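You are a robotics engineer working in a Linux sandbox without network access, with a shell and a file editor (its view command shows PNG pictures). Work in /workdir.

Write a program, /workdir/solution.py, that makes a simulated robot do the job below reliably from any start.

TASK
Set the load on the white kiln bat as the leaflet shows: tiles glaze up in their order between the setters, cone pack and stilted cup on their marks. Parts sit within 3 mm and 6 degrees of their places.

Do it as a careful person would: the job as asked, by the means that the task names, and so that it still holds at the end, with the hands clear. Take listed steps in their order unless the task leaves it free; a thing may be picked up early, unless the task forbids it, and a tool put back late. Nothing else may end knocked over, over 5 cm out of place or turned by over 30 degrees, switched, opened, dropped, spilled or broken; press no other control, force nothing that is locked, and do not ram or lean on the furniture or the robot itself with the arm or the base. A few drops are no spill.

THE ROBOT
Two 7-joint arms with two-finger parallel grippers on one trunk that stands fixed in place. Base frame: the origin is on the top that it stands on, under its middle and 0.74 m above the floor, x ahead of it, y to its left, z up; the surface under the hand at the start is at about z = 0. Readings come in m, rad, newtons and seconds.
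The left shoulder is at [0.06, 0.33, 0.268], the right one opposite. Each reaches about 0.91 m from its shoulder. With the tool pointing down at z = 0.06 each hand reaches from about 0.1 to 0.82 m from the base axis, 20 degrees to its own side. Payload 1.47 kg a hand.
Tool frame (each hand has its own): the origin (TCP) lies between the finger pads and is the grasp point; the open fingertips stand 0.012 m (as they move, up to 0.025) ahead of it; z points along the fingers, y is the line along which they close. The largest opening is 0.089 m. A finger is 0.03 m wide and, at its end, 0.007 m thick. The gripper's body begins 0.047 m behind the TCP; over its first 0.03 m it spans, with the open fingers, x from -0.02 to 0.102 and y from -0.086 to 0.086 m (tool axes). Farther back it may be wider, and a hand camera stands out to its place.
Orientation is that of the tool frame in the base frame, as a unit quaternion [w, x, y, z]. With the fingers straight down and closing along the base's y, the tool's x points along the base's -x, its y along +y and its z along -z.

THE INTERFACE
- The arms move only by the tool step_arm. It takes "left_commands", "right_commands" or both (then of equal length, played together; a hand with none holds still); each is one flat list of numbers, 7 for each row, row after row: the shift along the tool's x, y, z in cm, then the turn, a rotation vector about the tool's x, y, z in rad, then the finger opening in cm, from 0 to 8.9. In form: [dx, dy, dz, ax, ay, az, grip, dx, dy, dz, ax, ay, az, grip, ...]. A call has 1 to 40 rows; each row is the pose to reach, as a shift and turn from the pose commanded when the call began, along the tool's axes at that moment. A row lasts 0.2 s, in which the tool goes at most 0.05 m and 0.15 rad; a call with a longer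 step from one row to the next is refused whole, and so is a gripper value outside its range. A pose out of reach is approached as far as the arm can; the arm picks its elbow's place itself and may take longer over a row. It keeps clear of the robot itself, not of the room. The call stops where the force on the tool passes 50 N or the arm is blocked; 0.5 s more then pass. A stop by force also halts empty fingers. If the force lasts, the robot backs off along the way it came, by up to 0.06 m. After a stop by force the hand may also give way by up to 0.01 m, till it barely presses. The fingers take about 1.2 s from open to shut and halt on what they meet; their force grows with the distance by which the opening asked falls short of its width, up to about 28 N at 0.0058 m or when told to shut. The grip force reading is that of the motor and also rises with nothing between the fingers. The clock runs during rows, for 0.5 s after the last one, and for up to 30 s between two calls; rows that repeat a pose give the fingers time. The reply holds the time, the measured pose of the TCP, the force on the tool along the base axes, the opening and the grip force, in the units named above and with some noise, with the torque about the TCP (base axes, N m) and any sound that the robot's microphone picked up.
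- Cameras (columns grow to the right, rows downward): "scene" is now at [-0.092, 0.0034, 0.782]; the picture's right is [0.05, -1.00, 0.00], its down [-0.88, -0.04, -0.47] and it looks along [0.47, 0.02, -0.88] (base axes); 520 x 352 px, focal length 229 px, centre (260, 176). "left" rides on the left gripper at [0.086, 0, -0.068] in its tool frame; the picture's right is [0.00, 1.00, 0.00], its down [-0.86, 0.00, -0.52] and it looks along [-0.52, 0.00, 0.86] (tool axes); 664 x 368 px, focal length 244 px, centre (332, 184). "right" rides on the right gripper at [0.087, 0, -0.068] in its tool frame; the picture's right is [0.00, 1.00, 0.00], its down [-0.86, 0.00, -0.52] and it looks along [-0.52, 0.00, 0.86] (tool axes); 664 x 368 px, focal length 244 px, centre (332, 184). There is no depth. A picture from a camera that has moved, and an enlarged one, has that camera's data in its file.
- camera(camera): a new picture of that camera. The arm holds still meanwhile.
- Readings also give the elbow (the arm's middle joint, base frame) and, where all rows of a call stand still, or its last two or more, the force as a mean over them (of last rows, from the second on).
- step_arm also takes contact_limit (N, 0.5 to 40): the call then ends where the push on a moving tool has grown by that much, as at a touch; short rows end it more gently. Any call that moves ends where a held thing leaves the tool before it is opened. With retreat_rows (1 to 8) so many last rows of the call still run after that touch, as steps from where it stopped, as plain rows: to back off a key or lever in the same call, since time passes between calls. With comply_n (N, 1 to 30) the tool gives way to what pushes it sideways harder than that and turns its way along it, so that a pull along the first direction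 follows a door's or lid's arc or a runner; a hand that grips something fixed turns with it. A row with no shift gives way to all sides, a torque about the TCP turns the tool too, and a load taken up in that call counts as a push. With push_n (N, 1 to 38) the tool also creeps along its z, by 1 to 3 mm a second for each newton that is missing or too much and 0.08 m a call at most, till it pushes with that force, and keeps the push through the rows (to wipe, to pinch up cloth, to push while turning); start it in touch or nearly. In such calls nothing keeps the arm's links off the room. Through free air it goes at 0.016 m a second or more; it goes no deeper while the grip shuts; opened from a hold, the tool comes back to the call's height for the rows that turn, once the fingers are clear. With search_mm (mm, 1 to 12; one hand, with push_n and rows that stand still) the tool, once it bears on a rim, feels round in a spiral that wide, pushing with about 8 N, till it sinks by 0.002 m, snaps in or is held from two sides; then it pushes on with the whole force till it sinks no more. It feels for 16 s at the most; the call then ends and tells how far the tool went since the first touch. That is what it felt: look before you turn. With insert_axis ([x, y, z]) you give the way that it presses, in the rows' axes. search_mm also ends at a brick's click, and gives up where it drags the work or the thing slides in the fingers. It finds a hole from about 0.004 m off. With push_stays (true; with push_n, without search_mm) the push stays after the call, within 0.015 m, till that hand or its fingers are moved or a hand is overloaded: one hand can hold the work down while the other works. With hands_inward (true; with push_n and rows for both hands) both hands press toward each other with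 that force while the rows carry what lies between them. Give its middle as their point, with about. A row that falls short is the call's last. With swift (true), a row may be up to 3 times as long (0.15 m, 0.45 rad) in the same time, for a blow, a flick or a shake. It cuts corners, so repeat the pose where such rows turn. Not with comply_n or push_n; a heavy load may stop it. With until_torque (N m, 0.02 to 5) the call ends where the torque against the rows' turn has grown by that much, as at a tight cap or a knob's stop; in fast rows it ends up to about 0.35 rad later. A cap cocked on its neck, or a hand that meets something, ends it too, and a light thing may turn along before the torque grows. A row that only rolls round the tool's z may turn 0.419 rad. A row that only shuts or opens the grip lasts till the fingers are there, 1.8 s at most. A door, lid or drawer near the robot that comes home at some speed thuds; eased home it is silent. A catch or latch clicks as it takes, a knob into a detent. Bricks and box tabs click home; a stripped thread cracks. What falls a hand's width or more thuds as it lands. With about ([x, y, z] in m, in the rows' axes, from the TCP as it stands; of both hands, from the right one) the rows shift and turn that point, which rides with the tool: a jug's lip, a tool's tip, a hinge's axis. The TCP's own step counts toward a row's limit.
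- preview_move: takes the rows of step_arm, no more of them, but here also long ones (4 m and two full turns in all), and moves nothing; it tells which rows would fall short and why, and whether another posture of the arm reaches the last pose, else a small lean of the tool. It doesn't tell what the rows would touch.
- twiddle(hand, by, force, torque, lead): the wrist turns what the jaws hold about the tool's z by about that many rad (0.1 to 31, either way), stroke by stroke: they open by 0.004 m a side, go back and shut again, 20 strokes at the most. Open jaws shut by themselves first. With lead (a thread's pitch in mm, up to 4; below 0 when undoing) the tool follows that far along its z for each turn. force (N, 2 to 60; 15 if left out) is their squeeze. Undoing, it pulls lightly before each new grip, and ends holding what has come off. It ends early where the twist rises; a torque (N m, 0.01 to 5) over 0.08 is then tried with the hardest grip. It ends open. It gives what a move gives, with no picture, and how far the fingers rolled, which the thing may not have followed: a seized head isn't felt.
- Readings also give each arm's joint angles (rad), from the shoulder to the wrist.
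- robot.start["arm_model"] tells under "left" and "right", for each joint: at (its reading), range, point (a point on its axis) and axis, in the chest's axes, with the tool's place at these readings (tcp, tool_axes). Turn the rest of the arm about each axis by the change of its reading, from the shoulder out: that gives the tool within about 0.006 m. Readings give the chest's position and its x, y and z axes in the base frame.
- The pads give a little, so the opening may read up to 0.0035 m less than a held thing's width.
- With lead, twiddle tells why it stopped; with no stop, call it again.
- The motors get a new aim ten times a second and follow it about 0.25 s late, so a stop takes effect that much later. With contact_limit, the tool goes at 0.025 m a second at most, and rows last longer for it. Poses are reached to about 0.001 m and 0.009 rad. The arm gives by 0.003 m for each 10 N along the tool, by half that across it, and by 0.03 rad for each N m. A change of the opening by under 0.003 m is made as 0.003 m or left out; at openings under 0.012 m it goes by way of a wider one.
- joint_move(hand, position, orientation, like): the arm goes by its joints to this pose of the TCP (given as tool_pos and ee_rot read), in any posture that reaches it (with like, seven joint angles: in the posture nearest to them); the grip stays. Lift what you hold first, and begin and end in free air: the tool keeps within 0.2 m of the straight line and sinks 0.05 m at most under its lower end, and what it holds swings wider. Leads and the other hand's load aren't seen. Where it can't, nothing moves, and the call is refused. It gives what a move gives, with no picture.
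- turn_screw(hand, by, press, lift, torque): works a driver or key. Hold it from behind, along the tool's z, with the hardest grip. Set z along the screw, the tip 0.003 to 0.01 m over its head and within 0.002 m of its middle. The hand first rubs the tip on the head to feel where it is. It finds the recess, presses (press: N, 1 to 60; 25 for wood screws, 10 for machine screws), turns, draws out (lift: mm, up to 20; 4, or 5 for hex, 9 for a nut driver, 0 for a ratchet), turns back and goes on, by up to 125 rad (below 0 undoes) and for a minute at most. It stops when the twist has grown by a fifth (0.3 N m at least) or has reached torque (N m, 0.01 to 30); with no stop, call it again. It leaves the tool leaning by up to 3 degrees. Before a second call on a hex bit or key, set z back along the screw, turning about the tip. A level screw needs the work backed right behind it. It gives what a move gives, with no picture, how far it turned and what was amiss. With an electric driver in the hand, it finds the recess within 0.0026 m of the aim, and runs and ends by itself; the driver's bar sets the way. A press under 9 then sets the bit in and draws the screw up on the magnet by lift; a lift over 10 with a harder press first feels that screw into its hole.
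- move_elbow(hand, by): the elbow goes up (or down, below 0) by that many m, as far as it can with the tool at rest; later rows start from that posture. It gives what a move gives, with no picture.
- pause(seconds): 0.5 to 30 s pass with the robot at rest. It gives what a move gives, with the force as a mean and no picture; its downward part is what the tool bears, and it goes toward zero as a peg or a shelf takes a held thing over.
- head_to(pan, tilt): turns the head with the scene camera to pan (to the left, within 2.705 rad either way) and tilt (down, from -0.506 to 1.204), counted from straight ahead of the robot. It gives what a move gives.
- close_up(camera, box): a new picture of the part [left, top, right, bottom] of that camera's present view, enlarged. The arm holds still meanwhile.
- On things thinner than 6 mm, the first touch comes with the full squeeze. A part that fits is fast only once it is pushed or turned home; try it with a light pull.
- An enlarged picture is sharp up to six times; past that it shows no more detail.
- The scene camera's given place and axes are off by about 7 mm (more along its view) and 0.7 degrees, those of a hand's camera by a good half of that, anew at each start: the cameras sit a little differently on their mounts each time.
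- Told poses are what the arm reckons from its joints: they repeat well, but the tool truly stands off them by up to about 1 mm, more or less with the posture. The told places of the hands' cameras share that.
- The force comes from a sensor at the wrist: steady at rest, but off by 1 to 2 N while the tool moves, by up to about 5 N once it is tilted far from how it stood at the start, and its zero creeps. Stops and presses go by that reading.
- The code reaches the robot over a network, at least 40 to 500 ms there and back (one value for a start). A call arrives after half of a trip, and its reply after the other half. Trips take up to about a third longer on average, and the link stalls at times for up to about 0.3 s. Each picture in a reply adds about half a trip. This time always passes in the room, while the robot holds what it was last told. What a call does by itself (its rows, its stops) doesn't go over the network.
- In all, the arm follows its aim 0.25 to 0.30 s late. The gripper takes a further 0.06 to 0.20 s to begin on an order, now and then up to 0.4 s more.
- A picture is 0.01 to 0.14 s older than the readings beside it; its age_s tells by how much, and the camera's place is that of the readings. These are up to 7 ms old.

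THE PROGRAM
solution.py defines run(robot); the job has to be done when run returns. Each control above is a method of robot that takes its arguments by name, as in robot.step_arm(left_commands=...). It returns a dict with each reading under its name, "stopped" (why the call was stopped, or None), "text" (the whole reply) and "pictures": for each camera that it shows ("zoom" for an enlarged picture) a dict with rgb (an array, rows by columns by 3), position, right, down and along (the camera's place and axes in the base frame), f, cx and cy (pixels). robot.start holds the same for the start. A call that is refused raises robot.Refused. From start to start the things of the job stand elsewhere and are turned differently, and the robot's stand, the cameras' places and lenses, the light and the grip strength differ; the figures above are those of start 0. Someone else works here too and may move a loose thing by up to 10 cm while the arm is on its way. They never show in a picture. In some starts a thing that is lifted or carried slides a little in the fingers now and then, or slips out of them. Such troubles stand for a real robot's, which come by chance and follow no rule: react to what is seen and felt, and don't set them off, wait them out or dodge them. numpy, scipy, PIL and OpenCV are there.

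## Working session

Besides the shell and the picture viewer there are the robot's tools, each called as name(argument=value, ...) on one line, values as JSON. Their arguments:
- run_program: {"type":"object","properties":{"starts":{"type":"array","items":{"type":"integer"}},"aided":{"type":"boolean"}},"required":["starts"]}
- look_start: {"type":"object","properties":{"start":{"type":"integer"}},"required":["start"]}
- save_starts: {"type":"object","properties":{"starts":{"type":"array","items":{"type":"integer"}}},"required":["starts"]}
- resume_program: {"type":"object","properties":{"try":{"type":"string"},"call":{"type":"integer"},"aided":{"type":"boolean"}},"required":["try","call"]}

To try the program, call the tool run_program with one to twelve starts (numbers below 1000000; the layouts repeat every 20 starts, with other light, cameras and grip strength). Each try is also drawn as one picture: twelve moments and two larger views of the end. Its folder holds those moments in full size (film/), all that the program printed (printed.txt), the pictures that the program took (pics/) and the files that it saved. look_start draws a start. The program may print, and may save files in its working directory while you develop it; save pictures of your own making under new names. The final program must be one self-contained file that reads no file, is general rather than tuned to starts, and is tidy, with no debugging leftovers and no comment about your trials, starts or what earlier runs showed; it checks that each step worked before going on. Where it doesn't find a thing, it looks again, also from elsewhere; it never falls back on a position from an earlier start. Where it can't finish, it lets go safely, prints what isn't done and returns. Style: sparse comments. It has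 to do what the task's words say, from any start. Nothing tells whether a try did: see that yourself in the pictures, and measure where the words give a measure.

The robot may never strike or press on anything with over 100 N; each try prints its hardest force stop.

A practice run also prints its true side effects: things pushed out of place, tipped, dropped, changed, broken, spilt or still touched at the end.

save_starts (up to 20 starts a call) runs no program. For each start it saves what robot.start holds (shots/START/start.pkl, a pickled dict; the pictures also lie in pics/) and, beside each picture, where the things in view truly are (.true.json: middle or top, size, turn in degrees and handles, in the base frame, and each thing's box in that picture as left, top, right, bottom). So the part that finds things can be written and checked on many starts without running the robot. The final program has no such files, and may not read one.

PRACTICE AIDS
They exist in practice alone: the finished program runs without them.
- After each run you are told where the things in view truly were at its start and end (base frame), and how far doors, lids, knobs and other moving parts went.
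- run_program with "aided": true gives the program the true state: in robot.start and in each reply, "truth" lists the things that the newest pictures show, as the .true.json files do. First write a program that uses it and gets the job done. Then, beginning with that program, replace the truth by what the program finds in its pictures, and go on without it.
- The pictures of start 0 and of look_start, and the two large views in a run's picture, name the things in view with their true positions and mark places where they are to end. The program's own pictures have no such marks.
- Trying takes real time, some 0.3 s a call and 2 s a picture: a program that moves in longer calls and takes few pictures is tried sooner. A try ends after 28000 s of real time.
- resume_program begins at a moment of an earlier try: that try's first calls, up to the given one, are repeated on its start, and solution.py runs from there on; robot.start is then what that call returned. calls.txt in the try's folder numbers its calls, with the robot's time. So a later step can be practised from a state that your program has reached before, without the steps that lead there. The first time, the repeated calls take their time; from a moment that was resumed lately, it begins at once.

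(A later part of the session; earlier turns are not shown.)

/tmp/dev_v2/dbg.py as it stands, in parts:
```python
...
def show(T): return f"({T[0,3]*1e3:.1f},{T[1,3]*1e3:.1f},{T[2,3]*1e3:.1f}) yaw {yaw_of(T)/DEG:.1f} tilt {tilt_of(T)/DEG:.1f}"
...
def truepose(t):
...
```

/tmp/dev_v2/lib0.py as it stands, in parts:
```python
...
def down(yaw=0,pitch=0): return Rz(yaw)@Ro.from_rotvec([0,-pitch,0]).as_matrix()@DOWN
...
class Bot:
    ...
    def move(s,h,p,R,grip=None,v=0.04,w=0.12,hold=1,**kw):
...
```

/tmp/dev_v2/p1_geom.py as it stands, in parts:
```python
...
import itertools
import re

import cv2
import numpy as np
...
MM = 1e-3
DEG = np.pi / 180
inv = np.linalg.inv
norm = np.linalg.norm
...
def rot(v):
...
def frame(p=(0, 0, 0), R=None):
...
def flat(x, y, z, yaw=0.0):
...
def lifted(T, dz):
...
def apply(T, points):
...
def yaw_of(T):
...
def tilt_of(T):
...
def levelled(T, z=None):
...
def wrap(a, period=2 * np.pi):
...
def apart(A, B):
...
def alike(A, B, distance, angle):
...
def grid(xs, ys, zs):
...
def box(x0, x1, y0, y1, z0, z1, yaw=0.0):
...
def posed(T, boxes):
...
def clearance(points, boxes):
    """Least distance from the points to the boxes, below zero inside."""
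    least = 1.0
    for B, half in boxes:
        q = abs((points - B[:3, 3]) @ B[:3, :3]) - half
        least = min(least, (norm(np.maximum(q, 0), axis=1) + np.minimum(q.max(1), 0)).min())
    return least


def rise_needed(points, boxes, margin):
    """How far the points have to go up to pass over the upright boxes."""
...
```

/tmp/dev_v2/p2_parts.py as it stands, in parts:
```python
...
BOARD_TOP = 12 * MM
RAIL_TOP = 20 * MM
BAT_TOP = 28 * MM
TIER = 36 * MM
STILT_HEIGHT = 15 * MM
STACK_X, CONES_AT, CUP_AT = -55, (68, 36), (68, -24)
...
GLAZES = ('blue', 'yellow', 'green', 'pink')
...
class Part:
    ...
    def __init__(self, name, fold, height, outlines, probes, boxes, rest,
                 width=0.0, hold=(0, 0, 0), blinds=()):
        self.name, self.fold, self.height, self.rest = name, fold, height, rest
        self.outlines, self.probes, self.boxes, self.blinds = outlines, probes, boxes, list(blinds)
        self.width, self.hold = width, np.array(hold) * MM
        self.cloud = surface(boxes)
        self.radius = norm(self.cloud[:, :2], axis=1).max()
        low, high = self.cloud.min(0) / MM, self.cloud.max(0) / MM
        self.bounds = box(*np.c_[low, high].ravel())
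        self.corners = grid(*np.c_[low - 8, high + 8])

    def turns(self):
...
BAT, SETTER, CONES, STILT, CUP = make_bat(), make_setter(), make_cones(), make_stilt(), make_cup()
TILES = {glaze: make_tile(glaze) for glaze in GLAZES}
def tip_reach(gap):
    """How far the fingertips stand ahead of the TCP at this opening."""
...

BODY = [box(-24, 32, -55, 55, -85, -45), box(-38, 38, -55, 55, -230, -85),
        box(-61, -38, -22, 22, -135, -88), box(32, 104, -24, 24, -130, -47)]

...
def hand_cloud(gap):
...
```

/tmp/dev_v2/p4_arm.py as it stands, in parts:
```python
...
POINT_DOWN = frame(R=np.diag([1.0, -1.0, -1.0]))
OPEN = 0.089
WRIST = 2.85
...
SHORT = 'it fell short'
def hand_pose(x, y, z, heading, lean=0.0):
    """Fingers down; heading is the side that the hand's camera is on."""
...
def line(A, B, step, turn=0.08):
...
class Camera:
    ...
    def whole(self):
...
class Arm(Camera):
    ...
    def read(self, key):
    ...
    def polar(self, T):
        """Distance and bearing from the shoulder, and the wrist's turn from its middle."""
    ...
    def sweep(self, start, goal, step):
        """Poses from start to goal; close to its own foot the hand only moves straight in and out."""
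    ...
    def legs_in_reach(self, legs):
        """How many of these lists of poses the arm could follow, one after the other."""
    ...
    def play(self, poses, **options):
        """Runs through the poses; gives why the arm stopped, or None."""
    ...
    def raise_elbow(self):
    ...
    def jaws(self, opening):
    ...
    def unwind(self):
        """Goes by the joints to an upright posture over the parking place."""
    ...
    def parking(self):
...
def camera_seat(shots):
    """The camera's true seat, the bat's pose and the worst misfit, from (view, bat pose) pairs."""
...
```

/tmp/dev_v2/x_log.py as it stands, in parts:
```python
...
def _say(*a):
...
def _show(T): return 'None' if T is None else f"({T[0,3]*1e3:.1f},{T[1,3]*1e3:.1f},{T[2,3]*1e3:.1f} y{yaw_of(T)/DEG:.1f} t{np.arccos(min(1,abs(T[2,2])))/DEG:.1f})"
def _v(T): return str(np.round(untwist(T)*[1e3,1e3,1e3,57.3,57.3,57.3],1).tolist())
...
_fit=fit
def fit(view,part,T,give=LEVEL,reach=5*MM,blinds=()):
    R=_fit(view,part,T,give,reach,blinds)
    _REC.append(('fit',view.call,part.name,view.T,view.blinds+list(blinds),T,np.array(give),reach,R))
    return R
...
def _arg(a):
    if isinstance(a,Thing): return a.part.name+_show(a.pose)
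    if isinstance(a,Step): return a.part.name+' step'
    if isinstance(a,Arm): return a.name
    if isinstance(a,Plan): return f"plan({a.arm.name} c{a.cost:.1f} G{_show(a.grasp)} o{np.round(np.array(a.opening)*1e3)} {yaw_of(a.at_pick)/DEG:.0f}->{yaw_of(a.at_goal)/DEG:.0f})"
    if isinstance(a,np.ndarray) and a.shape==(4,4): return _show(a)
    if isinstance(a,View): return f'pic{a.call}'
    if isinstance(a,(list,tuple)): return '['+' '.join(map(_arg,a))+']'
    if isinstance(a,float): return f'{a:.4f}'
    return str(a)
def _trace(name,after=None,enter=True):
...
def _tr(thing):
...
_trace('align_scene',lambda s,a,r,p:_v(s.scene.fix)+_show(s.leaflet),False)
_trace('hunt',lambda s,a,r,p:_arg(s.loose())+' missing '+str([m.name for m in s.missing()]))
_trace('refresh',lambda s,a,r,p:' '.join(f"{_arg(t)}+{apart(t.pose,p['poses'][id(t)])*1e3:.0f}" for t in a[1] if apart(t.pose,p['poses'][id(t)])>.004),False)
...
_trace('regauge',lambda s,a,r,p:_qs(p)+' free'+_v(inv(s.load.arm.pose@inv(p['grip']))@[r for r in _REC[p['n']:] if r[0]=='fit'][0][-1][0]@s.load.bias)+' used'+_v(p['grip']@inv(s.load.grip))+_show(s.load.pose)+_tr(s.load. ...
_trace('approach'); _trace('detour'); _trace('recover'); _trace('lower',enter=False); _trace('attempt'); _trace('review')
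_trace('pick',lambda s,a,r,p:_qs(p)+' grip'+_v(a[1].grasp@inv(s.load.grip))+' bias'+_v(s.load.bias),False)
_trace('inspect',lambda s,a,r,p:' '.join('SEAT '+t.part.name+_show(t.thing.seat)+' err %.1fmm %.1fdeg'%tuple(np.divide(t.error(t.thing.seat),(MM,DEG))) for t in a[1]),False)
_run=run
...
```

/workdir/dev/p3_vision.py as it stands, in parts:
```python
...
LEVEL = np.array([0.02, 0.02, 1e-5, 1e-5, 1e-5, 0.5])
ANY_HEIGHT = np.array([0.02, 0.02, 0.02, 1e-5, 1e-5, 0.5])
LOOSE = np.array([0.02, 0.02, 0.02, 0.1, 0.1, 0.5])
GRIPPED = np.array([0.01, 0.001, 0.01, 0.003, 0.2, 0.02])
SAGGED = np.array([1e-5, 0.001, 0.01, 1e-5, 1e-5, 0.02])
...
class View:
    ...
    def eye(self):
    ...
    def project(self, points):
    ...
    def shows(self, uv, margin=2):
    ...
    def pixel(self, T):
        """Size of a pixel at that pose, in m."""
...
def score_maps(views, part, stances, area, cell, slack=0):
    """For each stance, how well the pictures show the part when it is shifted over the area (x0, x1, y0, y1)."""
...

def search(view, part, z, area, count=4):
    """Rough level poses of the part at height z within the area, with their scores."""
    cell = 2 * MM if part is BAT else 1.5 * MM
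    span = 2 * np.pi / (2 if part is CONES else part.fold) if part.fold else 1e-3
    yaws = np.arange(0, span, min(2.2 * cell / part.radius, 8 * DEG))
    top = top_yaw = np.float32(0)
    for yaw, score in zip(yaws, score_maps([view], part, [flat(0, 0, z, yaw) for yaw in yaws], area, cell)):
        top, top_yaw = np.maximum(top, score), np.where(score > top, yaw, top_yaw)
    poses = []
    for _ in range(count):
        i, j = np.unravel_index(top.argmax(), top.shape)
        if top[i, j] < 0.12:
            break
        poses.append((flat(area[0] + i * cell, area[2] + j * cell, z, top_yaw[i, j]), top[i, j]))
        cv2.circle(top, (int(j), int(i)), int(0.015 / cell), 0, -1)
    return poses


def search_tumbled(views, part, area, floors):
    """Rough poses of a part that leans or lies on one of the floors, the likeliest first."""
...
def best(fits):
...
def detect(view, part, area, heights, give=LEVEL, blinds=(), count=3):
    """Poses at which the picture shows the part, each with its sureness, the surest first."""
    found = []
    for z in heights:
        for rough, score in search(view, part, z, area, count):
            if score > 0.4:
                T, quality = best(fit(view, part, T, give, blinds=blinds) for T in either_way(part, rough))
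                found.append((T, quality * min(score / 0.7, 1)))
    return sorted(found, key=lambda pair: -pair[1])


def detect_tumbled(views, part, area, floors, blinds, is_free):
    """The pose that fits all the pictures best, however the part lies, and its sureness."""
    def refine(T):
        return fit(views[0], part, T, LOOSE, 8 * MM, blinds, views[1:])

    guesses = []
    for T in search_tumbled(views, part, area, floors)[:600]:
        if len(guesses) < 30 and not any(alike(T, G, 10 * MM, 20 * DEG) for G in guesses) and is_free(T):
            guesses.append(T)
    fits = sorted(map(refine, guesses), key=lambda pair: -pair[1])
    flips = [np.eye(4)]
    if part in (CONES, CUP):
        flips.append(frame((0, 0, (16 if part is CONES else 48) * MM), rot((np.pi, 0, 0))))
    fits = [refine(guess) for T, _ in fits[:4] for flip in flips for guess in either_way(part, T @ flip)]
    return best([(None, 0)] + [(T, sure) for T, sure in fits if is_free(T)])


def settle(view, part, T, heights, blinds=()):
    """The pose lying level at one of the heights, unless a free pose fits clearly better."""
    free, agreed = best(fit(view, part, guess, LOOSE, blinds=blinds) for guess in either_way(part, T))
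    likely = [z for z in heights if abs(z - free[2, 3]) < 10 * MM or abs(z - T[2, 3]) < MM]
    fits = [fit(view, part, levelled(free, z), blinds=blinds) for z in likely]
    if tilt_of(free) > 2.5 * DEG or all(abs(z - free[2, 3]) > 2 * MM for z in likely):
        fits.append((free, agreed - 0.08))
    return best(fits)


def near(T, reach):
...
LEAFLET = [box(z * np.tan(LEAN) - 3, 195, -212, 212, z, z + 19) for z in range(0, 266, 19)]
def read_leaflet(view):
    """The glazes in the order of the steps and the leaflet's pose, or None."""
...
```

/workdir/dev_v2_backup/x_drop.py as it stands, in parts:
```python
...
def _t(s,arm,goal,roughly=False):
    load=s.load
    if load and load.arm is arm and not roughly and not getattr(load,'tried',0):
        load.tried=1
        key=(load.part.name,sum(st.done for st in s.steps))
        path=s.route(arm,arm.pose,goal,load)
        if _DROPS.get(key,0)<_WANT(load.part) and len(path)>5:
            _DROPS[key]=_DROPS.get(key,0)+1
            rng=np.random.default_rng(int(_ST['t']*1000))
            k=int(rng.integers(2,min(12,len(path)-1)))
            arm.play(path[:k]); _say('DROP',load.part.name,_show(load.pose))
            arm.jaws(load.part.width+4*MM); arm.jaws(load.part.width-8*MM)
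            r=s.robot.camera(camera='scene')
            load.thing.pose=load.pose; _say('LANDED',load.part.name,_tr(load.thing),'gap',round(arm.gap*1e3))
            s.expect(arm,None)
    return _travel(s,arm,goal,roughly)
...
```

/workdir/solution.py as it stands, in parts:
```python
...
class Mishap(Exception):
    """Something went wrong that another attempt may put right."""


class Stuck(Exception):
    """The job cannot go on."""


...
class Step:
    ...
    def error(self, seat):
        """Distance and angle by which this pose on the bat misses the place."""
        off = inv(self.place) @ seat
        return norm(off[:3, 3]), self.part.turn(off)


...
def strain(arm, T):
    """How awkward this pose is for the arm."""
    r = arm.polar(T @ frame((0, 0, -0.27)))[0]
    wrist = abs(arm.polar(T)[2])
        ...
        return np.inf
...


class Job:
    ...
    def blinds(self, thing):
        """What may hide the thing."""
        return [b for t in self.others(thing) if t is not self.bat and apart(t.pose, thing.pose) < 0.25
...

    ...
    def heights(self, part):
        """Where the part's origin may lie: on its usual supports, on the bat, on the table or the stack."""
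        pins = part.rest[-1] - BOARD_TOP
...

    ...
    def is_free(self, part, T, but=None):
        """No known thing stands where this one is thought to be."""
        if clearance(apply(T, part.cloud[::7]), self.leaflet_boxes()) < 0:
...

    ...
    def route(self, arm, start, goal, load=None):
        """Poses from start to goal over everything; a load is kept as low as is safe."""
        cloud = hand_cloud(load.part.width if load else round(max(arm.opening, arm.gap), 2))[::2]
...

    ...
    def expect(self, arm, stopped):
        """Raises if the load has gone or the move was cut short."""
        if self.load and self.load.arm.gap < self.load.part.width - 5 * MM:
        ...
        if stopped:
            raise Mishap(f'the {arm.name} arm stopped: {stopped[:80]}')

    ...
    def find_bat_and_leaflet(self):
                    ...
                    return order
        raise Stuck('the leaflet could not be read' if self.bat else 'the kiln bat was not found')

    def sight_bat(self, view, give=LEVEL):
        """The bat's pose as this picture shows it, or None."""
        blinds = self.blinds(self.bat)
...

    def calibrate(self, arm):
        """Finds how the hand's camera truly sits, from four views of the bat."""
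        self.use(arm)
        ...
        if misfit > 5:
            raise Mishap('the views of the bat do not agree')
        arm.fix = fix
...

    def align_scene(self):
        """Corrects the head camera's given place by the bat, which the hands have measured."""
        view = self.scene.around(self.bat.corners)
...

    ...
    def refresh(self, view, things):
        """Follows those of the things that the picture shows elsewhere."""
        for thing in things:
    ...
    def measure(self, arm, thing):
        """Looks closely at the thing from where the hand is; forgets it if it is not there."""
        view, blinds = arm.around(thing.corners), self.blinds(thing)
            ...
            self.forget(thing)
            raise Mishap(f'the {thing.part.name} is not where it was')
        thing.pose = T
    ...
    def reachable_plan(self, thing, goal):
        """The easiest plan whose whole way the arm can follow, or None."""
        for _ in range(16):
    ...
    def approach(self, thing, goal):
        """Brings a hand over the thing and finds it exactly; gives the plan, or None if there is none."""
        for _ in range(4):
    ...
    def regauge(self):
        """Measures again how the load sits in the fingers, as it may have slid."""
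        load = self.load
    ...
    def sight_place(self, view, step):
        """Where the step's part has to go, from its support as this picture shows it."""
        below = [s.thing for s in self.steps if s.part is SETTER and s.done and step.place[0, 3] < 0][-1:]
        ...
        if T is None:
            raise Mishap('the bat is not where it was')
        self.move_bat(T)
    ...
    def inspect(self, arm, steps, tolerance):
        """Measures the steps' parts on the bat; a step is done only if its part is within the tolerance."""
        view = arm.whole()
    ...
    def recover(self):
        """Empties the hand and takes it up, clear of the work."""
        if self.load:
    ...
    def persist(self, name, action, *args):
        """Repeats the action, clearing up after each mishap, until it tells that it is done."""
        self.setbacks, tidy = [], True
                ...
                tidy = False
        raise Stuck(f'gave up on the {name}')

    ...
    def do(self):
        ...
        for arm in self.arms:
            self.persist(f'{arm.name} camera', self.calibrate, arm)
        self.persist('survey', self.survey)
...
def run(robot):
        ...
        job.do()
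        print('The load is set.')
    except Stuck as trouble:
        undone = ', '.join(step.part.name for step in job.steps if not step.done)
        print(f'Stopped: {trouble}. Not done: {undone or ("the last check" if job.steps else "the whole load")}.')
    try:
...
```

```bash
cd /workdir; python3 - <<'E'
import re
def sub(path, pairs):
    s=open(path).read()
    for a,b in pairs:
        assert s.count(a)==1,(path,a[:60],s.count(a))
        s=s.replace(a,b)
    open(path,'w').write(s)

sub('dev/p1_geom.py',[
("import re\n","import re\nfrom collections import namedtuple\n"),
('''    """Least distance from the points to the boxes, below zero inside."""
    least = 1.0
    for B, half in boxes:
        q = abs((points - B[:3, 3]) @ B[:3, :3]) - half
        least = min(least, (norm(np.maximum(q, 0), axis=1) + np.minimum(q.max(1), 0)).min())
    return least
''','''    """Least distance from the points to the boxes, up to 12 mm, and below zero inside."""
    least, low, high = 12 * MM, points.min(0), points.max(0)
    for B, half in boxes:
        if (np.maximum(low - B[:3, 3], B[:3, 3] - high) - abs(B[:3, :3]) @ half).max() < 12 * MM:
            q = abs((points - B[:3, 3]) @ B[:3, :3]) - half
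            least = min(least, (norm(np.maximum(q, 0), axis=1) + np.minimum(q.max(1), 0)).min())
    return least
'''),
])
sub('dev/p2_parts.py',[
('''        low, high = self.cloud.min(0) / MM, self.cloud.max(0) / MM
        self.bounds = box(*np.c_[low, high].ravel())
        self.corners = grid(*np.c_[low - 8, high + 8])
''','''        self.corners = grid(*np.c_[self.cloud.min(0) / MM - 8, self.cloud.max(0) / MM + 8])
'''),
('''BODY = [box(-24, 32, -55, 55, -85, -45), box(-38, 38, -55, 55, -230, -85),
''','''BODY = [box(-24, 32, -55, 55, -85, -45), box(-38, 38, -55, 55, -230, -85), box(-55, 55, -55, 55, -320, -230),
'''),
])
sub('dev/p3_vision.py',[
("def search(view, part, z, area, count=4):","def search(views, part, z, area, count):"),
("score_maps([view], part, [flat","score_maps(views, part, [flat"),
("in search(view, part, z, area, count):","in search([view], part, z, area, count):"),
('''def detect_tumbled(views, part, area, floors, blinds, is_free):
    """The pose that fits all the pictures best, however the part lies, and its sureness."""
''','''def triangulate(views, part, rough, blinds, is_free):
    """The pose near one of the rough ones that fits all the pictures best, and its sureness."""
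'''),
("    for T in search_tumbled(views, part, area, floors)[:600]:","    for T in rough[:600]:"),
('''    likely = [z for z in heights if abs(z - free[2, 3]) < 10 * MM or abs(z - T[2, 3]) < MM]
''','''    if min(tilt_of(T), tilt_of(free)) > 15 * DEG:
        return free, agreed - 0.08
    likely = [z for z in heights if abs(z - free[2, 3]) < 10 * MM or abs(z - T[2, 3]) < MM]
'''),
])
E
cat > dev/p5_job.py <<'E'
# ---------------------------------------------------------------- the job

HOVER = 35 * MM
SURE = 0.5
ASLANT = 4 * DEG
TOLERANCE = 1.8 * MM, 3.5 * DEG
LAST_TOLERANCE = 2.6 * MM, 5 * DEG

# One end of a transfer: the part's pose, its symmetric turn there, and how the hand stands at it.
Station = namedtuple('Station', 'pose turn tool opening cost')
Plan = namedtuple('Plan', 'cost arm grasp pick put')


class Mishap(Exception):
    """Something went wrong that another attempt may put right."""


class Stuck(Exception):
    """The job cannot go on."""


class Thing:
    def __init__(self, part, pose):
        self.part, self.pose = part, pose
        self.seat = None  # its pose on the bat, once it is set

    @property
    def boxes(self):
        return posed(self.pose, self.part.boxes)

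    @property
    def corners(self):
        return apply(self.pose, self.part.corners)

    @property
    def bounds(self):
        upright = levelled(self.pose)
        P = apply(inv(upright) @ self.pose, self.part.cloud) / MM
        return posed(upright, [box(*np.c_[P.min(0), P.max(0)].ravel())])[0]


class Grasp:
    """The tool's pose in the part's frame, and how the part can slide between the pads."""

    def __init__(self, part, heading, lean, shift):
        endwise = abs(np.sin(heading)) > 0.5
        axes = [1, 0, 2, 4, 3, 5] if endwise else slice(None)
        self.width = np.ptp(part.cloud[:, 0]) if endwise else part.width
        self.slide, self.sag = GRIPPED[axes], SAGGED[axes]
        tip = hand_pose(shift + 16 * MM * np.sin(lean), 0, 15 * MM * abs(np.sin(lean)), 0, lean)
        self.pose = flat(*part.hold, heading) @ tip @ frame((0, 0, -tip_reach(self.width)))
        self.cost = abs(shift) / (4 * MM) + endwise


class Load:
    """A thing in a hand. The grip is the tool's measured pose in the thing's frame."""

    def __init__(self, thing, plan):
        self.thing, self.part, self.origin = thing, thing.part, thing.pose
        self.arm, self.grasp = plan.arm, plan.grasp
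        self.grip, self.bias = plan.grasp.pose, np.eye(4)

    @property
    def pose(self):
        return self.arm.pose @ inv(self.grip)


class Step:
    def __init__(self, part, x, y, z):
        self.part, self.place = part, flat(x * MM, y * MM, z)
        self.thing, self.misses = None, 0

    @property
    def done(self):
        return self.thing is not None and self.thing.seat is not None

    def error(self, seat):
        """Distance and angle by which this pose on the bat misses the place."""
        off = inv(self.place) @ seat
        return norm(off[:3, 3]), self.part.turn(off)

    def accepts(self, seat):
        return np.less(self.error(seat), LAST_TOLERANCE if self.done or self.misses > 1 else TOLERANCE).all()


def steps_for(order):
    steps = []
    for tier, glaze in enumerate(order):
        if tier:
            steps.append(Step(SETTER, STACK_X, 0, (tier - 1) * TIER))
        steps.append(Step(TILES[glaze], STACK_X, 0, tier * TIER))
    return steps + [Step(CONES, *CONES_AT, 0), Step(STILT, *CUP_AT, 0), Step(CUP, *CUP_AT, STILT_HEIGHT)]


@functools.lru_cache(None)
def grasps(part, wide=False):
    """The usual grasps, or the wide choice for a part that has fallen over or is hemmed in."""
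    steepest = 0 if part is STILT else 1.05 if wide else 0.45 if part is SETTER else 0.25
    leans = [lean for lean in (0, 0.25, -0.25, 0.45, -0.45, 0.75, -0.75, 1.05, -1.05) if abs(lean) <= steepest]
    headings = (0, 180, 90, -90) if wide and part is CONES else (0, 180) if part.fold % 2 else (0,)
    shifts = (0, 8, -8) if wide and part not in (STILT, CUP) else (0,)
    choice = [Grasp(part, heading * DEG, lean, shift * MM)
              for heading, lean, shift in itertools.product(headings, leans, shifts)]
    return [g for g in choice if clearance(apply(g.pose, hand_cloud(g.width + 9 * MM)), part.boxes) > MM]


def standoff(part):
    return max(0.06, part.height + 0.015)


def strain(arm, T):
    """How awkward this pose is for the arm."""
    r = arm.polar(T @ frame((0, 0, -0.27)))[0]
    wrist = abs(arm.polar(T)[2])
    if not 0.16 < r < 0.70 or wrist > WRIST:
        return np.inf
    return (max(0.25 - r, 0) / 0.025) ** 2 + (max(r - 0.55, 0) / 0.08) ** 2 + (max(wrist - 2.0, 0) / 0.5) ** 2


class Job:
    def __init__(self, robot):
        self.robot = robot
        self.scene = Camera(robot, 'scene')
        self.arms = [Arm(robot, 'left'), Arm(robot, 'right')]
        self.bat = self.leaflet = self.load = None
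        self.things, self.steps = [], []
        self.vacated = []  # places on the board from which parts were taken
        self.setbacks = []  # (arm, tool pose, cost) of what did not work in this step
        self.last_seen = {}  # of the parts that went missing
        self.doubtful = False  # what is set has to be looked over

    # ------------------------------------------------------------ what is known

    def others(self, thing=None):
        return [t for t in self.things + [self.bat] if t not in (thing, None)]

    def blinds(self, thing):
        """What may hide the thing."""
        return [b for t in self.others(thing) if t is not self.bat and apart(t.pose, thing.pose) < 0.25
                for b in t.boxes]

    def leaflet_boxes(self):
        return [] if self.leaflet is None else posed(self.leaflet, LEAFLET)

    def loose(self, part=None):
        return [t for t in self.things if t.seat is None and part in (None, t.part)]

    def missing(self):
        wanted = [step.part for step in self.steps]
        for thing in self.things:
            wanted.remove(thing.part)
        return wanted

    def heights(self, part):
        """Where the part's origin may lie: on its usual supports, on the bat, on the table or the stack."""
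        pins = part.rest[-1] - BOARD_TOP
        tops = [t.pose[2, 3] + TIER for t in self.things if t.part is SETTER and t.seat is not None]
        return list(part.rest) + [z + pins for z in [BAT_TOP, 0] + sorted(tops)[-1:]]

    def move_bat(self, T):
        self.bat.pose = T
        for thing in self.things:
            if thing.seat is not None:
                thing.pose = T @ thing.seat

    def is_free(self, part, T, but=None):
        """No known thing stands where this one is thought to be."""
        if clearance(apply(T, part.cloud[::7]), self.leaflet_boxes()) < 0:
            return False
        rivals = [t for t in self.others(but) if t.part is part or {t.part, part} == {SETTER, STILT}]
        return all(apart(T, t.pose) > 0.3 * (part.radius + t.part.radius) or T[2, 3] - t.pose[2, 3] > 0.03
                   for t in rivals)

    def is_astray(self, thing):
        """It leans, or lies against something that is set."""
        boxes = [b for t in self.things if t.seat is not None for b in t.boxes]
        return tilt_of(thing.pose) > ASLANT or clearance(apply(thing.pose, thing.part.cloud), boxes) < 5 * MM

    def forget(self, thing):
        self.things.remove(thing)
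        self.last_seen[thing.part] = thing.pose
        self.doubtful = True
        for step in self.steps:
            if step.thing is thing:
                step.thing = None

    # ------------------------------------------------------------ moving about

    def route(self, arm, start, goal, load=None):
        """Poses from start to goal over everything; a load is kept as low as is safe."""
        cloud = hand_cloud(load.grasp.width if load else round(max(arm.opening, arm.gap), 2))[::2]
        margin, step = (12 * MM, 0.016) if load else (25 * MM, 0.03)
        boxes = [t.bounds for t in self.others(load and load.thing)]
        boxes += self.leaflet_boxes() + [box(-2000, 2000, -2000, 2000, 0, RAIL_TOP / MM)]
        path = arm.sweep(start, goal, step)
        if load:
            cloud = np.vstack([cloud, apply(inv(load.grip), load.part.cloud)])
            path = [lifted(T, min(start[2, 3], goal[2, 3]) - T[2, 3]) for T in path[:-1]] + [goal]
        z = np.array([start[2, 3]] + [T[2, 3] + rise_needed(apply(T, cloud), boxes, margin) for T in path])
        z = np.maximum(z, np.maximum(np.r_[z[1:], 0], np.r_[0, z[:-1]]))
        z = np.minimum(np.maximum.accumulate(z), np.maximum.accumulate(z[::-1])[::-1])
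        z = (z - 0.018 * abs(np.subtract.outer(*[np.arange(len(z))] * 2))).max(1)
        path = [lifted(T, height - T[2, 3]) for T, height in zip([start] + path, z)]
        return line(start, path[0], step) + path[1:] + line(path[-1], goal, step) + [goal]

    def travel(self, arm, goal, roughly=False):
        load = self.load if self.load and self.load.arm is arm else None
        stopped = arm.play(self.route(arm, arm.pose, goal, load))
        self.expect(arm, None if roughly and stopped == SHORT else stopped)

    def expect(self, arm, stopped):
        """Raises if the load has gone or the move was cut short."""
        if self.load and self.load.arm.gap < self.load.grasp.width - 5 * MM:
            lost, self.load = self.load, None
            lost.thing.pose = lost.pose
            self.forget(lost.thing)
            raise Mishap(f'the {lost.part.name} slipped out of the fingers')
        if stopped:
            raise Mishap(f'the {arm.name} arm stopped: {stopped[:80]}')

    def park(self, arm):
        if not arm.parked:
            if not arm.cramped:
                self.travel(arm, arm.parking(), roughly=True)
            if arm.cramped:
                arm.unwind()
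            arm.raise_elbow()
            arm.parked = True

    def use(self, arm):
        for other in self.arms:
            if other is not arm:
                self.park(other)

    def view_over(self, T, height, turns=(-1.6, 0, 1.6, -2.4, 2.4)):
        """The arm that has brought its camera over the place, at one of these turns of the wrist, or None."""
        def cost(option):
            rise = rise_needed(apply(option[1], hand_cloud(OPEN)), self.leaflet_boxes(), 0.03)
            return strain(*option) + 3 * option[0].parked + 100 * rise

        arm, pose = min(((arm, hand_pose(*T[:2, 3], height, arm.polar(T)[1] + turn) @ frame((0.01, 0, 0)))
                         for arm in self.arms for turn in turns), key=cost)
        if cost((arm, pose)) > 20:
            return None
        self.use(arm)
        arm.opening = OPEN
        self.travel(arm, pose, roughly=True)
        return arm

    # ------------------------------------------------------------ looking

    def find_bat_and_leaflet(self):
        for head in (None, (0, 0.95), (0.4, 1.05), (-0.4, 1.05)):
            if head:
                self.robot.head_to(pan=head[0], tilt=head[1])
            for rough, _ in search([self.scene.whole()], BAT, BAT_TOP, (0.1, 0.65, -0.55, 0.55), 3):
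                if not self.bat:
                    view = self.scene.around(rough[:3, 3] + grid((-170, 170), (-170, 170), (0,)))
                    for T, sure in detect(view, BAT, near(rough, 0.06), BAT.rest, ANY_HEIGHT)[:1]:
                        if sure > SURE:
                            self.bat = Thing(BAT, levelled(T, BAT_TOP))
            for aside in (0, 0.25, -0.25) if self.bat else ():
                zone = self.bat.pose[:3, 3] + (0, aside, 0) + grid((180, 480), (-300, 300), (0, 220))
                order, self.leaflet = read_leaflet(self.scene.around(zone)) or (None, None)
                if order:
                    return order
        raise Stuck('the leaflet could not be read' if self.bat else 'the kiln bat was not found')

    def sight_bat(self, view, give=LEVEL):
        """The bat's pose as this picture shows it, or None."""
        blinds = self.blinds(self.bat)
        T, quality = fit(view, BAT, self.bat.pose, give, 8 * MM, blinds)
        if quality < 0.7:
            T, quality = best([(T, quality)] + detect(view, BAT, near(T, 0.13), BAT.rest, give, blinds))
        return T if quality > SURE else None

    def calibrate(self, arm):
        """Finds how the hand's camera truly sits, from four views of the bat."""
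        self.use(arm)
        shots = []
        for wrist, height, lean in ((1.9, 0.17, 0), (0, 0.2, 0.35), (0, 0.15, 0), (-1.9, 0.16, 0)):
            over = hand_pose(*self.bat.pose[:2, 3], height, arm.polar(self.bat.pose)[1] - arm.side * wrist)
            self.travel(arm, over @ frame((0.1 * lean - 0.035, 0, 0), rot((0, lean, 0))), roughly=True)
            view = arm.around(self.bat.corners) if shots else arm.whole()
            T = self.sight_bat(view, LOOSE)
            if T is not None:
                shots.append((view, T))
                self.move_bat(levelled(T, BAT_TOP))
        fix, bat, misfit = camera_seat(shots) if len(shots) == 4 else (None, None, np.inf)
        if misfit > 5:
            raise Mishap('the views of the bat do not agree')
        arm.fix = fix
        self.move_bat(levelled(bat, BAT_TOP))
        return True

    def align_scene(self):
        """Corrects the head camera's given place by the bat, which the hands have measured."""
        view = self.scene.around(self.bat.corners)
        for seen, sure in detect(view, BAT, near(self.bat.pose, 0.03), BAT.rest, ANY_HEIGHT)[:1]:
            if sure > SURE and alike(seen, self.bat.pose, 0.04, 3 * DEG):
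                shift = self.bat.pose @ inv(seen)
                self.scene.fix = inv(view.told) @ shift @ view.T
                self.leaflet = levelled(shift @ self.leaflet, 0)

    def outlooks(self):
        """Groups of (picture, area) of the work top, first from the head, then from the hands."""
        middle = self.bat.pose[:3, 3]
        self.clear_hands()
        windows = [frame(middle + (0.05, aside, 0)) for aside in (-0.27, 0, 0.27)]
        yield [(self.scene.around(apply(W, grid((-200, 200), (-200, 200), (0,)))), near(W, 0.22)) for W in windows]
        for ahead, aside in itertools.product((0.03, 0.14, -0.05), (0.2, -0.2, 0)):
            spot = frame(middle + (ahead, aside, 0))
            arm = self.view_over(spot, 0.24)
            if arm:
                yield [(arm.whole(), near(spot, 0.24))]

    def survey(self):
        """Looks for the parts until all are found or there is nowhere left to look."""
        self.clear_hands()
        self.align_scene()
        for group in self.outlooks():
            for part in dict.fromkeys(self.missing()):
                found = [pair for view, area in group for pair in detect(view, part, area, part.rest, count=4)]
                for T, sure in sorted(found, key=lambda pair: -pair[1]):
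                    if sure > SURE and part in self.missing() and self.is_free(part, T):
                        self.things.append(Thing(part, T))
            if not self.missing():
                break
        return True

    def retrace(self, part, spot):
        """Looks round the spot from three sides for a part that may lie anyhow; tells whether it is there."""
        height = max([0.17] + [t.corners[:, 2].max() + 0.06 for t in self.things])
        arms = (self.view_over(spot, height, turns) for turns in ((-1.9, -1.3), (0, 0.5, -0.5), (1.9, 1.3)))
        views = [arm.whole() for arm in arms if arm]
        if not views:
            return False
        area, is_free = near(spot, 0.15), functools.partial(self.is_free, part)
        blinds = [b for t in self.things for b in t.boxes]
        rough = [T for z in self.heights(part) for T, _ in search(views, part, z, area, 3)]
        T, sure = triangulate(views, part, rough, blinds, is_free)
        if sure < 0.85:
            rough = search_tumbled(views, part, area, (BOARD_TOP, BAT_TOP))
            T, sure = best([(T, sure), triangulate(views, part, rough, blinds, is_free)])
        if sure > 0.73:
            self.things.append(Thing(part, T))
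        return sure > 0.73

    def find_again(self, part, spot):
        """Looks where the part was last seen, then wherever something like it shows."""
        if spot is not None and self.retrace(part, spot):
            return
        for group in self.outlooks():
            hints = [(T, score) for view, area in group for T, score in search([view], part, BAT_TOP, area, 4)
                     if self.is_free(part, T)]
            if hints and self.retrace(part, best(hints)[0]):
                return

    def refresh(self, view, things):
        """Follows those of the things that the picture shows elsewhere."""
        for thing in things:
            part, was = thing.part, thing.pose
            if not view.shows(view.project(was[:3, 3]), 10) or view.pixel(was) > 1.5 * MM or tilt_of(was) > ASLANT:
                continue
            blinds = self.blinds(thing)
            T, quality = fit(view, part, was, reach=8 * MM, blinds=blinds)
            if quality < 0.7:
                moved = [(P, sure) for P, sure in detect(view, part, near(was, 0.13), part.rest, blinds=blinds)
                         if self.is_free(part, P, thing) and (apart(P, was) > 0.02 or part.turn(inv(P) @ was) > 0.1)]
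                T, quality = best([(T, quality)] + moved)
            if quality > 0.65 and not alike(T, was, 2 * MM, 3 * DEG):
                thing.pose = T

    def measure(self, arm, thing):
        """Looks closely at the thing from where the hand is; forgets it if it is not there."""
        view, blinds = arm.around(thing.corners), self.blinds(thing)
        heights = [thing.pose[2, 3]] + self.heights(thing.part)
        T, quality = settle(view, thing.part, thing.pose, heights, blinds)
        if quality < 0.7:
            for rough, _ in detect(view, thing.part, near(thing.pose, 0.03), heights[:1], blinds=blinds)[:1]:
                T, quality = best([(T, quality), settle(view, thing.part, rough, heights, blinds)])
        if quality < SURE:
            self.forget(thing)
            raise Mishap(f'the {thing.part.name} is not where it was')
        thing.pose = T

    # ------------------------------------------------------------ planning

    def stations(self, thing, poses, grasp):
        """The ways in which this grasp leaves the hand room, with the thing at any of the poses."""
        found = []
        around = [b for t in self.others(thing) for b in t.boxes] + self.leaflet_boxes()
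        for pose in poses:
            floor = apply(pose, thing.part.cloud)[:, 2].min() + MM
            boxes = [(B, half) for B, half in around if B[2, 3] + abs(B[2, :3]) @ half > floor]
            for turn in thing.part.turns():
                tool = pose @ turn @ grasp.pose
                slant = tilt_of(tool @ POINT_DOWN)
                for spare, cost in ((16 * MM, 0), (9 * MM, 3)) if slant < 1.1 else ():
                    hand = apply(tool, hand_cloud(grasp.width + spare))
                    room = clearance(hand, boxes) if hand[:, 2].min() > floor else 0
                    if room > 1.5 * MM:
                        cost += (max(10 * MM - room, 0) / (4 * MM)) ** 2 + 6 * slant + 4 * slant ** 3
                        found.append(Station(pose, turn, tool, grasp.width + spare, cost))
                        break
        return found

    def choices(self, thing, start, goals, grasps):
        """The grasps that have room at the start, each with its stations there and at the goals."""
        starts = [(grasp, self.stations(thing, [start], grasp)) for grasp in grasps]
        return [(grasp, picks, self.stations(thing, goals, grasp)) for grasp, picks in starts if picks]

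    def effort(self, arm, station):
        setbacks = sum(cost for a, T, cost in self.setbacks if a is arm and alike(T, station.tool, 0.02, 0.15))
        return station.cost + strain(arm, station.tool) + setbacks

    def easiest(self, choices):
        """The easiest plan among the choices, or None."""
        plans = []
        for (grasp, picks, puts), arm in itertools.product(choices, self.arms):
            ends = [(put, arm.polar(put.tool), self.effort(arm, put)) for put in puts]
            for pick in picks:
                a = arm.polar(pick.tool)
                cost = grasp.cost + self.effort(arm, pick) + 0.5 * arm.parked + 0.3 * abs(a - arm.polar(arm.pose))[2]
                plans += [Plan(cost + more + 0.4 * abs((b - a)[1:].sum()), arm, grasp, pick, put)
                          for put, b, more in ends]
        return min((p for p in plans if p.cost < 45), key=lambda p: p.cost, default=None)

    def reachable_plan(self, thing, choices):
        """The easiest plan whose whole way the arm can follow, or None."""
        for _ in range(24):
            plan = self.easiest(choices)
            if not plan:
                break
            arm, pick, put = plan.arm, plan.pick.tool, plan.put.tool
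            self.use(arm)
            arm.opening = plan.pick.opening
            above, hover = lifted(pick, standoff(thing.part)), lifted(put, HOVER)
            reached = arm.legs_in_reach([self.route(arm, arm.pose, above), line(above, pick, 0.01),
                                         self.route(arm, pick, hover, Load(thing, plan)), line(hover, put, 0.01)])
            if reached == 4:
                return plan
            self.setbacks += [(arm, pick, (20, 20, 3, 0)[reached]), (arm, put, (0, 0, 8, 20)[reached])]
        return None

    def spots(self, thing):
        """Free places on the board and the bat at which the thing could be put down."""
        part, bounds = thing.part, [t.bounds for t in self.others(thing)]
        pins = part.rest[-1] - BOARD_TOP
        places = [levelled(T, BOARD_TOP) for T in self.vacated] + [self.bat.pose @ frame((CUP_AT[0] * MM, 0, 0))]
        if abs(thing.pose[2, 3] - part.rest[-1]) < MM and tilt_of(thing.pose) < DEG:
            places.append(levelled(thing.pose, BOARD_TOP))
        yaws = np.arange(0, 2 * np.pi / (part.fold or 12), np.pi / 4)
        spots = [T @ flat(0, 0, pins, yaw) for T in places for yaw in yaws]
        return [T for T in spots if rise_needed(apply(lifted(T, 9 * MM), part.cloud), bounds, 8 * MM) == 0
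                and (apart(T, thing.pose) > 0.02 or part.turn(inv(T) @ thing.pose) > 0.2)]

    def in_the_way(self, thing, goal):
        cloud = apply(goal, thing.part.cloud)
        return [t for t in self.loose() if t is not thing and clearance(cloud, t.boxes) < 3 * MM]

    # ------------------------------------------------------------ handling

    def approach(self, thing, goals, wide=False):
        """Brings a hand over the thing and finds it exactly; gives the plan, or None if there is none."""
        for _ in range(4):
            plan = self.reachable_plan(thing, self.choices(thing, thing.pose, goals, grasps(thing.part, wide)))
            if not plan:
                return None
            arm, tool = plan.arm, plan.pick.tool
            try:
                self.travel(arm, lifted(tool, standoff(thing.part)))
            except Mishap:
                self.setbacks.append((arm, tool, 10))
                raise
            self.refresh(arm.whole(), self.loose())
            if apart(thing.pose, plan.pick.pose) < 0.03:
                self.measure(arm, thing)
            again = self.easiest(self.choices(thing, thing.pose, [plan.put.pose], [plan.grasp]))
            if again and again.arm is arm and alike(tool, again.pick.tool, 0.015, 0.2):
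                return again
        raise Mishap(f'the {thing.part.name} does not keep still')

    def pick(self, thing, plan):
        arm, part, grasp, tool = plan.arm, thing.part, plan.grasp, plan.pick.tool
        thing.pose = thing.pose @ plan.pick.turn
        level = tilt_of(thing.pose) < DEG
        along_pads = np.array([0, 0, 1]) - tool[:3, 1] * tool[2, 1]
        above = frame(along_pads * (arm.pose[2, 3] - tool[2, 3]) / along_pads[2]) @ tool
        self.setbacks.append((arm, tool, 6))
        arm.opening = plan.pick.opening
        self.expect(arm, arm.play(line(arm.pose, above, 5 * MM) + line(above, tool, 5 * MM) + [tool], contact_limit=5))
        arm.jaws(grasp.width - 8 * MM)
        if abs(arm.gap - grasp.width) > 4 * MM:
            raise Mishap(f'the fingers did not close on the {part.name}')
        view = arm.around(thing.corners)
        T, quality = fit(view, part, thing.pose, LEVEL if level else LOOSE)
        if quality < 0.35 or apart(T, thing.pose) > 8 * MM:
            raise Mishap(f'the {part.name} does not sit rightly in the fingers')
        self.setbacks.pop()
        on_board = level and abs(T[2, 3] - part.rest[-1]) < MM and part not in TILES.values()
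        if on_board and all(apart(T, place) > 0.03 for place in self.vacated):
            self.vacated.append(T)
        thing.pose = T
        self.load = Load(thing, plan)
        self.load.grip, self.load.bias = inv(T) @ arm.pose, inv(fit(view, part, T, grasp.slide)[0]) @ T
        self.expect(arm, arm.move(lifted(arm.pose, 0.02), 8 * MM))

    def regauge(self):
        """Measures again how the load sits in the fingers, as it may have slid."""
        load = self.load
        arm, part, grasp, T = load.arm, load.part, load.grasp, load.pose
        view = arm.around(apply(T, part.corners))
        free, quality = fit(view, part, T, grasp.slide)
        if quality < 0.7:
            pads = arm.pose @ frame((0, 0, tip_reach(grasp.width) - 8 * MM))
            guesses = [pads @ frame((x, 0, z), rot((0, a, 0))) @ inv(pads) @ T
                       for x in (-6 * MM, 0, 6 * MM) for z in (0, 6 * MM) for a in (-0.2, 0, 0.2)]
            free, quality = best([(free, quality)] + [fit(view, part, guess, grasp.slide) for guess in guesses])
        if quality > 0.4:
            free = free @ load.bias
            sagged, _ = fit(view, part, lifted(T, free[2, 3] - T[2, 3]), grasp.sag)
            load.grip = inv(sagged if alike(sagged, free, 2 * MM, 2 * DEG) else free) @ arm.pose
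        load.thing.pose = load.pose

    def sight_place(self, view, step):
        """Where the step's part has to go, from its support as this picture shows it."""
        below = [s.thing for s in self.steps if s.part is SETTER and s.done and step.place[0, 3] < 0][-1:]
        for support in below:
            T, quality = fit(view, SETTER, support.pose, blinds=self.load.thing.boxes)
            if quality > SURE:
                self.move_bat(levelled(T @ inv(support.seat), BAT_TOP))
                off = inv(support.seat) @ step.place
                shift = np.clip(off[:2, 3], -0.6 * MM, 0.6 * MM)
                turn = np.clip(wrap(yaw_of(off), np.pi), -0.4 * DEG, 0.4 * DEG)
                return T @ flat(*shift, TIER, yaw_of(off) - wrap(yaw_of(off), np.pi) + turn)
        T = self.sight_bat(view)
        if T is None:
            raise Mishap('the bat is not where it was')
        self.move_bat(T)
        return T @ step.place

    def lower(self, goal):
        """Lowers the load till it touches; gives how far above the goal that was."""
        arm, tool = self.load.arm, goal @ self.load.grip
        stopped = arm.move(lifted(tool, 12 * MM), 5 * MM, contact_limit=4)
        height = np.inf
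        for _ in range(1 if stopped else 2):
            self.expect(arm, None)
            stopped = arm.move(lifted(tool, -6 * MM), 2 * MM, contact_limit=3)
            self.expect(arm, None)
            if stopped and stopped != SHORT:
                height = arm.pose[2, 3] - tool[2, 3]
                if height < 1.8 * MM:
                    break
        return height

    def release(self, opening):
        load, self.load = self.load, None
        load.thing.pose = load.pose
        load.arm.jaws(opening)
        self.expect(load.arm, load.arm.rise(standoff(load.part)))

    def put(self, plan, step=None):
        arm, load, goal, turn = plan.arm, self.load, plan.put.pose, plan.put.turn
        for _ in range(7):
            hover = lifted(goal @ turn @ load.grip, HOVER)
            self.travel(arm, hover)
            self.regauge()
            if step:
                goal = self.sight_place(arm.whole(), step)
            if not alike(hover, lifted(goal @ turn @ load.grip, HOVER), 4 * MM, 3 * DEG):
                continue
            if self.lower(goal @ turn) < (1.8 if step else 6) * MM:
                self.release(plan.put.opening)
                load.thing.pose = goal @ turn
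                return
            self.expect(arm, arm.move(lifted(arm.pose, 0.02), 8 * MM))
        self.setbacks.append((arm, plan.put.tool, 6))
        raise Mishap(f'the {load.part.name} does not settle on its place')

    def set_aside(self, thing, spots):
        """Takes the thing to one of the spots; tells whether a hand could."""
        plan = spots and self.approach(thing, spots, wide=True)
        if plan:
            self.pick(thing, plan)
            self.put(plan)
            self.measure(plan.arm, thing)
        return bool(plan)

    def make_way(self, thing, goal):
        """Moves what blocks the goal, else the thing itself or a neighbour, so that the step becomes possible."""
        neighbours = sorted((t for t in self.loose() if t is not thing),
                            key=lambda t: min(apart(t.pose, thing.pose), apart(t.pose, goal)) - t.part.radius)
        for other in self.in_the_way(thing, goal) or [thing] + neighbours[:2]:
            if other is thing:
                spots = [T for T in self.spots(thing) if self.easiest(self.choices(thing, T, [goal], grasps(thing.part)))]
            else:
                spots = [T for T in self.spots(other) if min(apart(T, thing.pose), apart(T, goal)) > 0.11]
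            if self.set_aside(other, spots):
                return
        self.setbacks = []
        self.forget(thing)
        raise Mishap(f'no hand can take the {thing.part.name} to its place')

    def inspect(self, arm, steps):
        """Measures the steps' parts on the bat; a step is done only if its part is within the tolerance."""
        view = arm.whole()
        T = self.sight_bat(view)
        if T is not None:
            self.move_bat(T)
        self.refresh(view, [t for t in self.loose() if all(t is not step.thing for step in steps)])
        for step in steps:
            self.measure(arm, step.thing)
            seat = inv(self.bat.pose) @ step.thing.pose
            step.thing.seat = seat if step.accepts(seat) else None
            if not step.done:
                step.misses += 1
                distance, angle = step.error(seat)
                print(f'The {step.part.name} sits {distance / MM:.1f} mm and {angle / DEG:.1f} degrees off.')

    def attempt(self, step):
        if not self.loose(step.part):
            self.last_seen[step.part] = None
            raise Mishap(f'the {step.part.name} was not found')
        goal = self.bat.pose @ step.place
        thing = step.thing = step.thing or min(self.loose(step.part), key=lambda t: apart(t.pose, goal))
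        plan = not self.in_the_way(thing, goal) and self.approach(thing, [goal])
        if not plan:
            self.make_way(thing, goal)
            return
        if not step.accepts(inv(self.bat.pose) @ thing.pose):
            self.pick(thing, plan)
            self.put(plan, step)
        self.inspect(plan.arm, [step])
        plan.arm.raise_elbow()

    def review(self):
        """Clears away what has fallen on the load and checks the set parts that nothing covers."""
        for thing in filter(self.is_astray, self.loose()):
            self.set_aside(thing, self.spots(thing))
        uppermost = {tuple(step.place[:2, 3]): step for step in self.steps if step.done}
        arm = uppermost and self.view_over(self.bat.pose @ frame((0.02, 0, 0)), 0.24)
        if arm:
            self.inspect(arm, list(uppermost.values()))
        self.doubtful = False

    def advance(self, steps):
        """Does the next thing that these steps need; tells whether they are all done."""
        for part, spot in list(self.last_seen.items()):
            self.find_again(part, spot)
            del self.last_seen[part]
        if self.doubtful:
            self.review()
        for step in [step for step in steps if not step.done][:1]:
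            self.attempt(step)
        return all(step.done for step in steps)

    def put_back(self):
        """Puts the load down where it was taken, or else on a free spot."""
        load = self.load
        fit_origin = apart(load.origin, self.bat.pose) > 0.1 and tilt_of(load.origin) < DEG
        ends = [] if fit_origin else self.stations(load.thing, self.spots(load.thing), load.grasp)
        end = min(ends, key=lambda station: self.effort(load.arm, station), default=None)
        spot = end.pose @ end.turn if end else load.origin
        self.travel(load.arm, lifted(spot @ load.grip, 0.015), roughly=True)
        self.lower(spot)
        self.release(load.grasp.width + 12 * MM)

    def recover(self):
        """Empties the hand and takes it up, clear of the work."""
        if self.load:
            self.put_back()
        for arm in self.arms:
            if not arm.parked:
                if arm.opening < arm.gap - MM or self.last_seen:
                    arm.jaws(min(arm.gap + 14 * MM, OPEN))
                if arm.pose[2, 3] < 0.2:
                    arm.rise(0.06)
                if arm.cramped:
                    self.park(arm)

    def clear_hands(self):
        if self.load:
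            self.put_back()
        for arm in self.arms:
            self.park(arm)
        return True

    def persist(self, name, action, *args):
        """Repeats the action, clearing up after each mishap, until it tells that it is done."""
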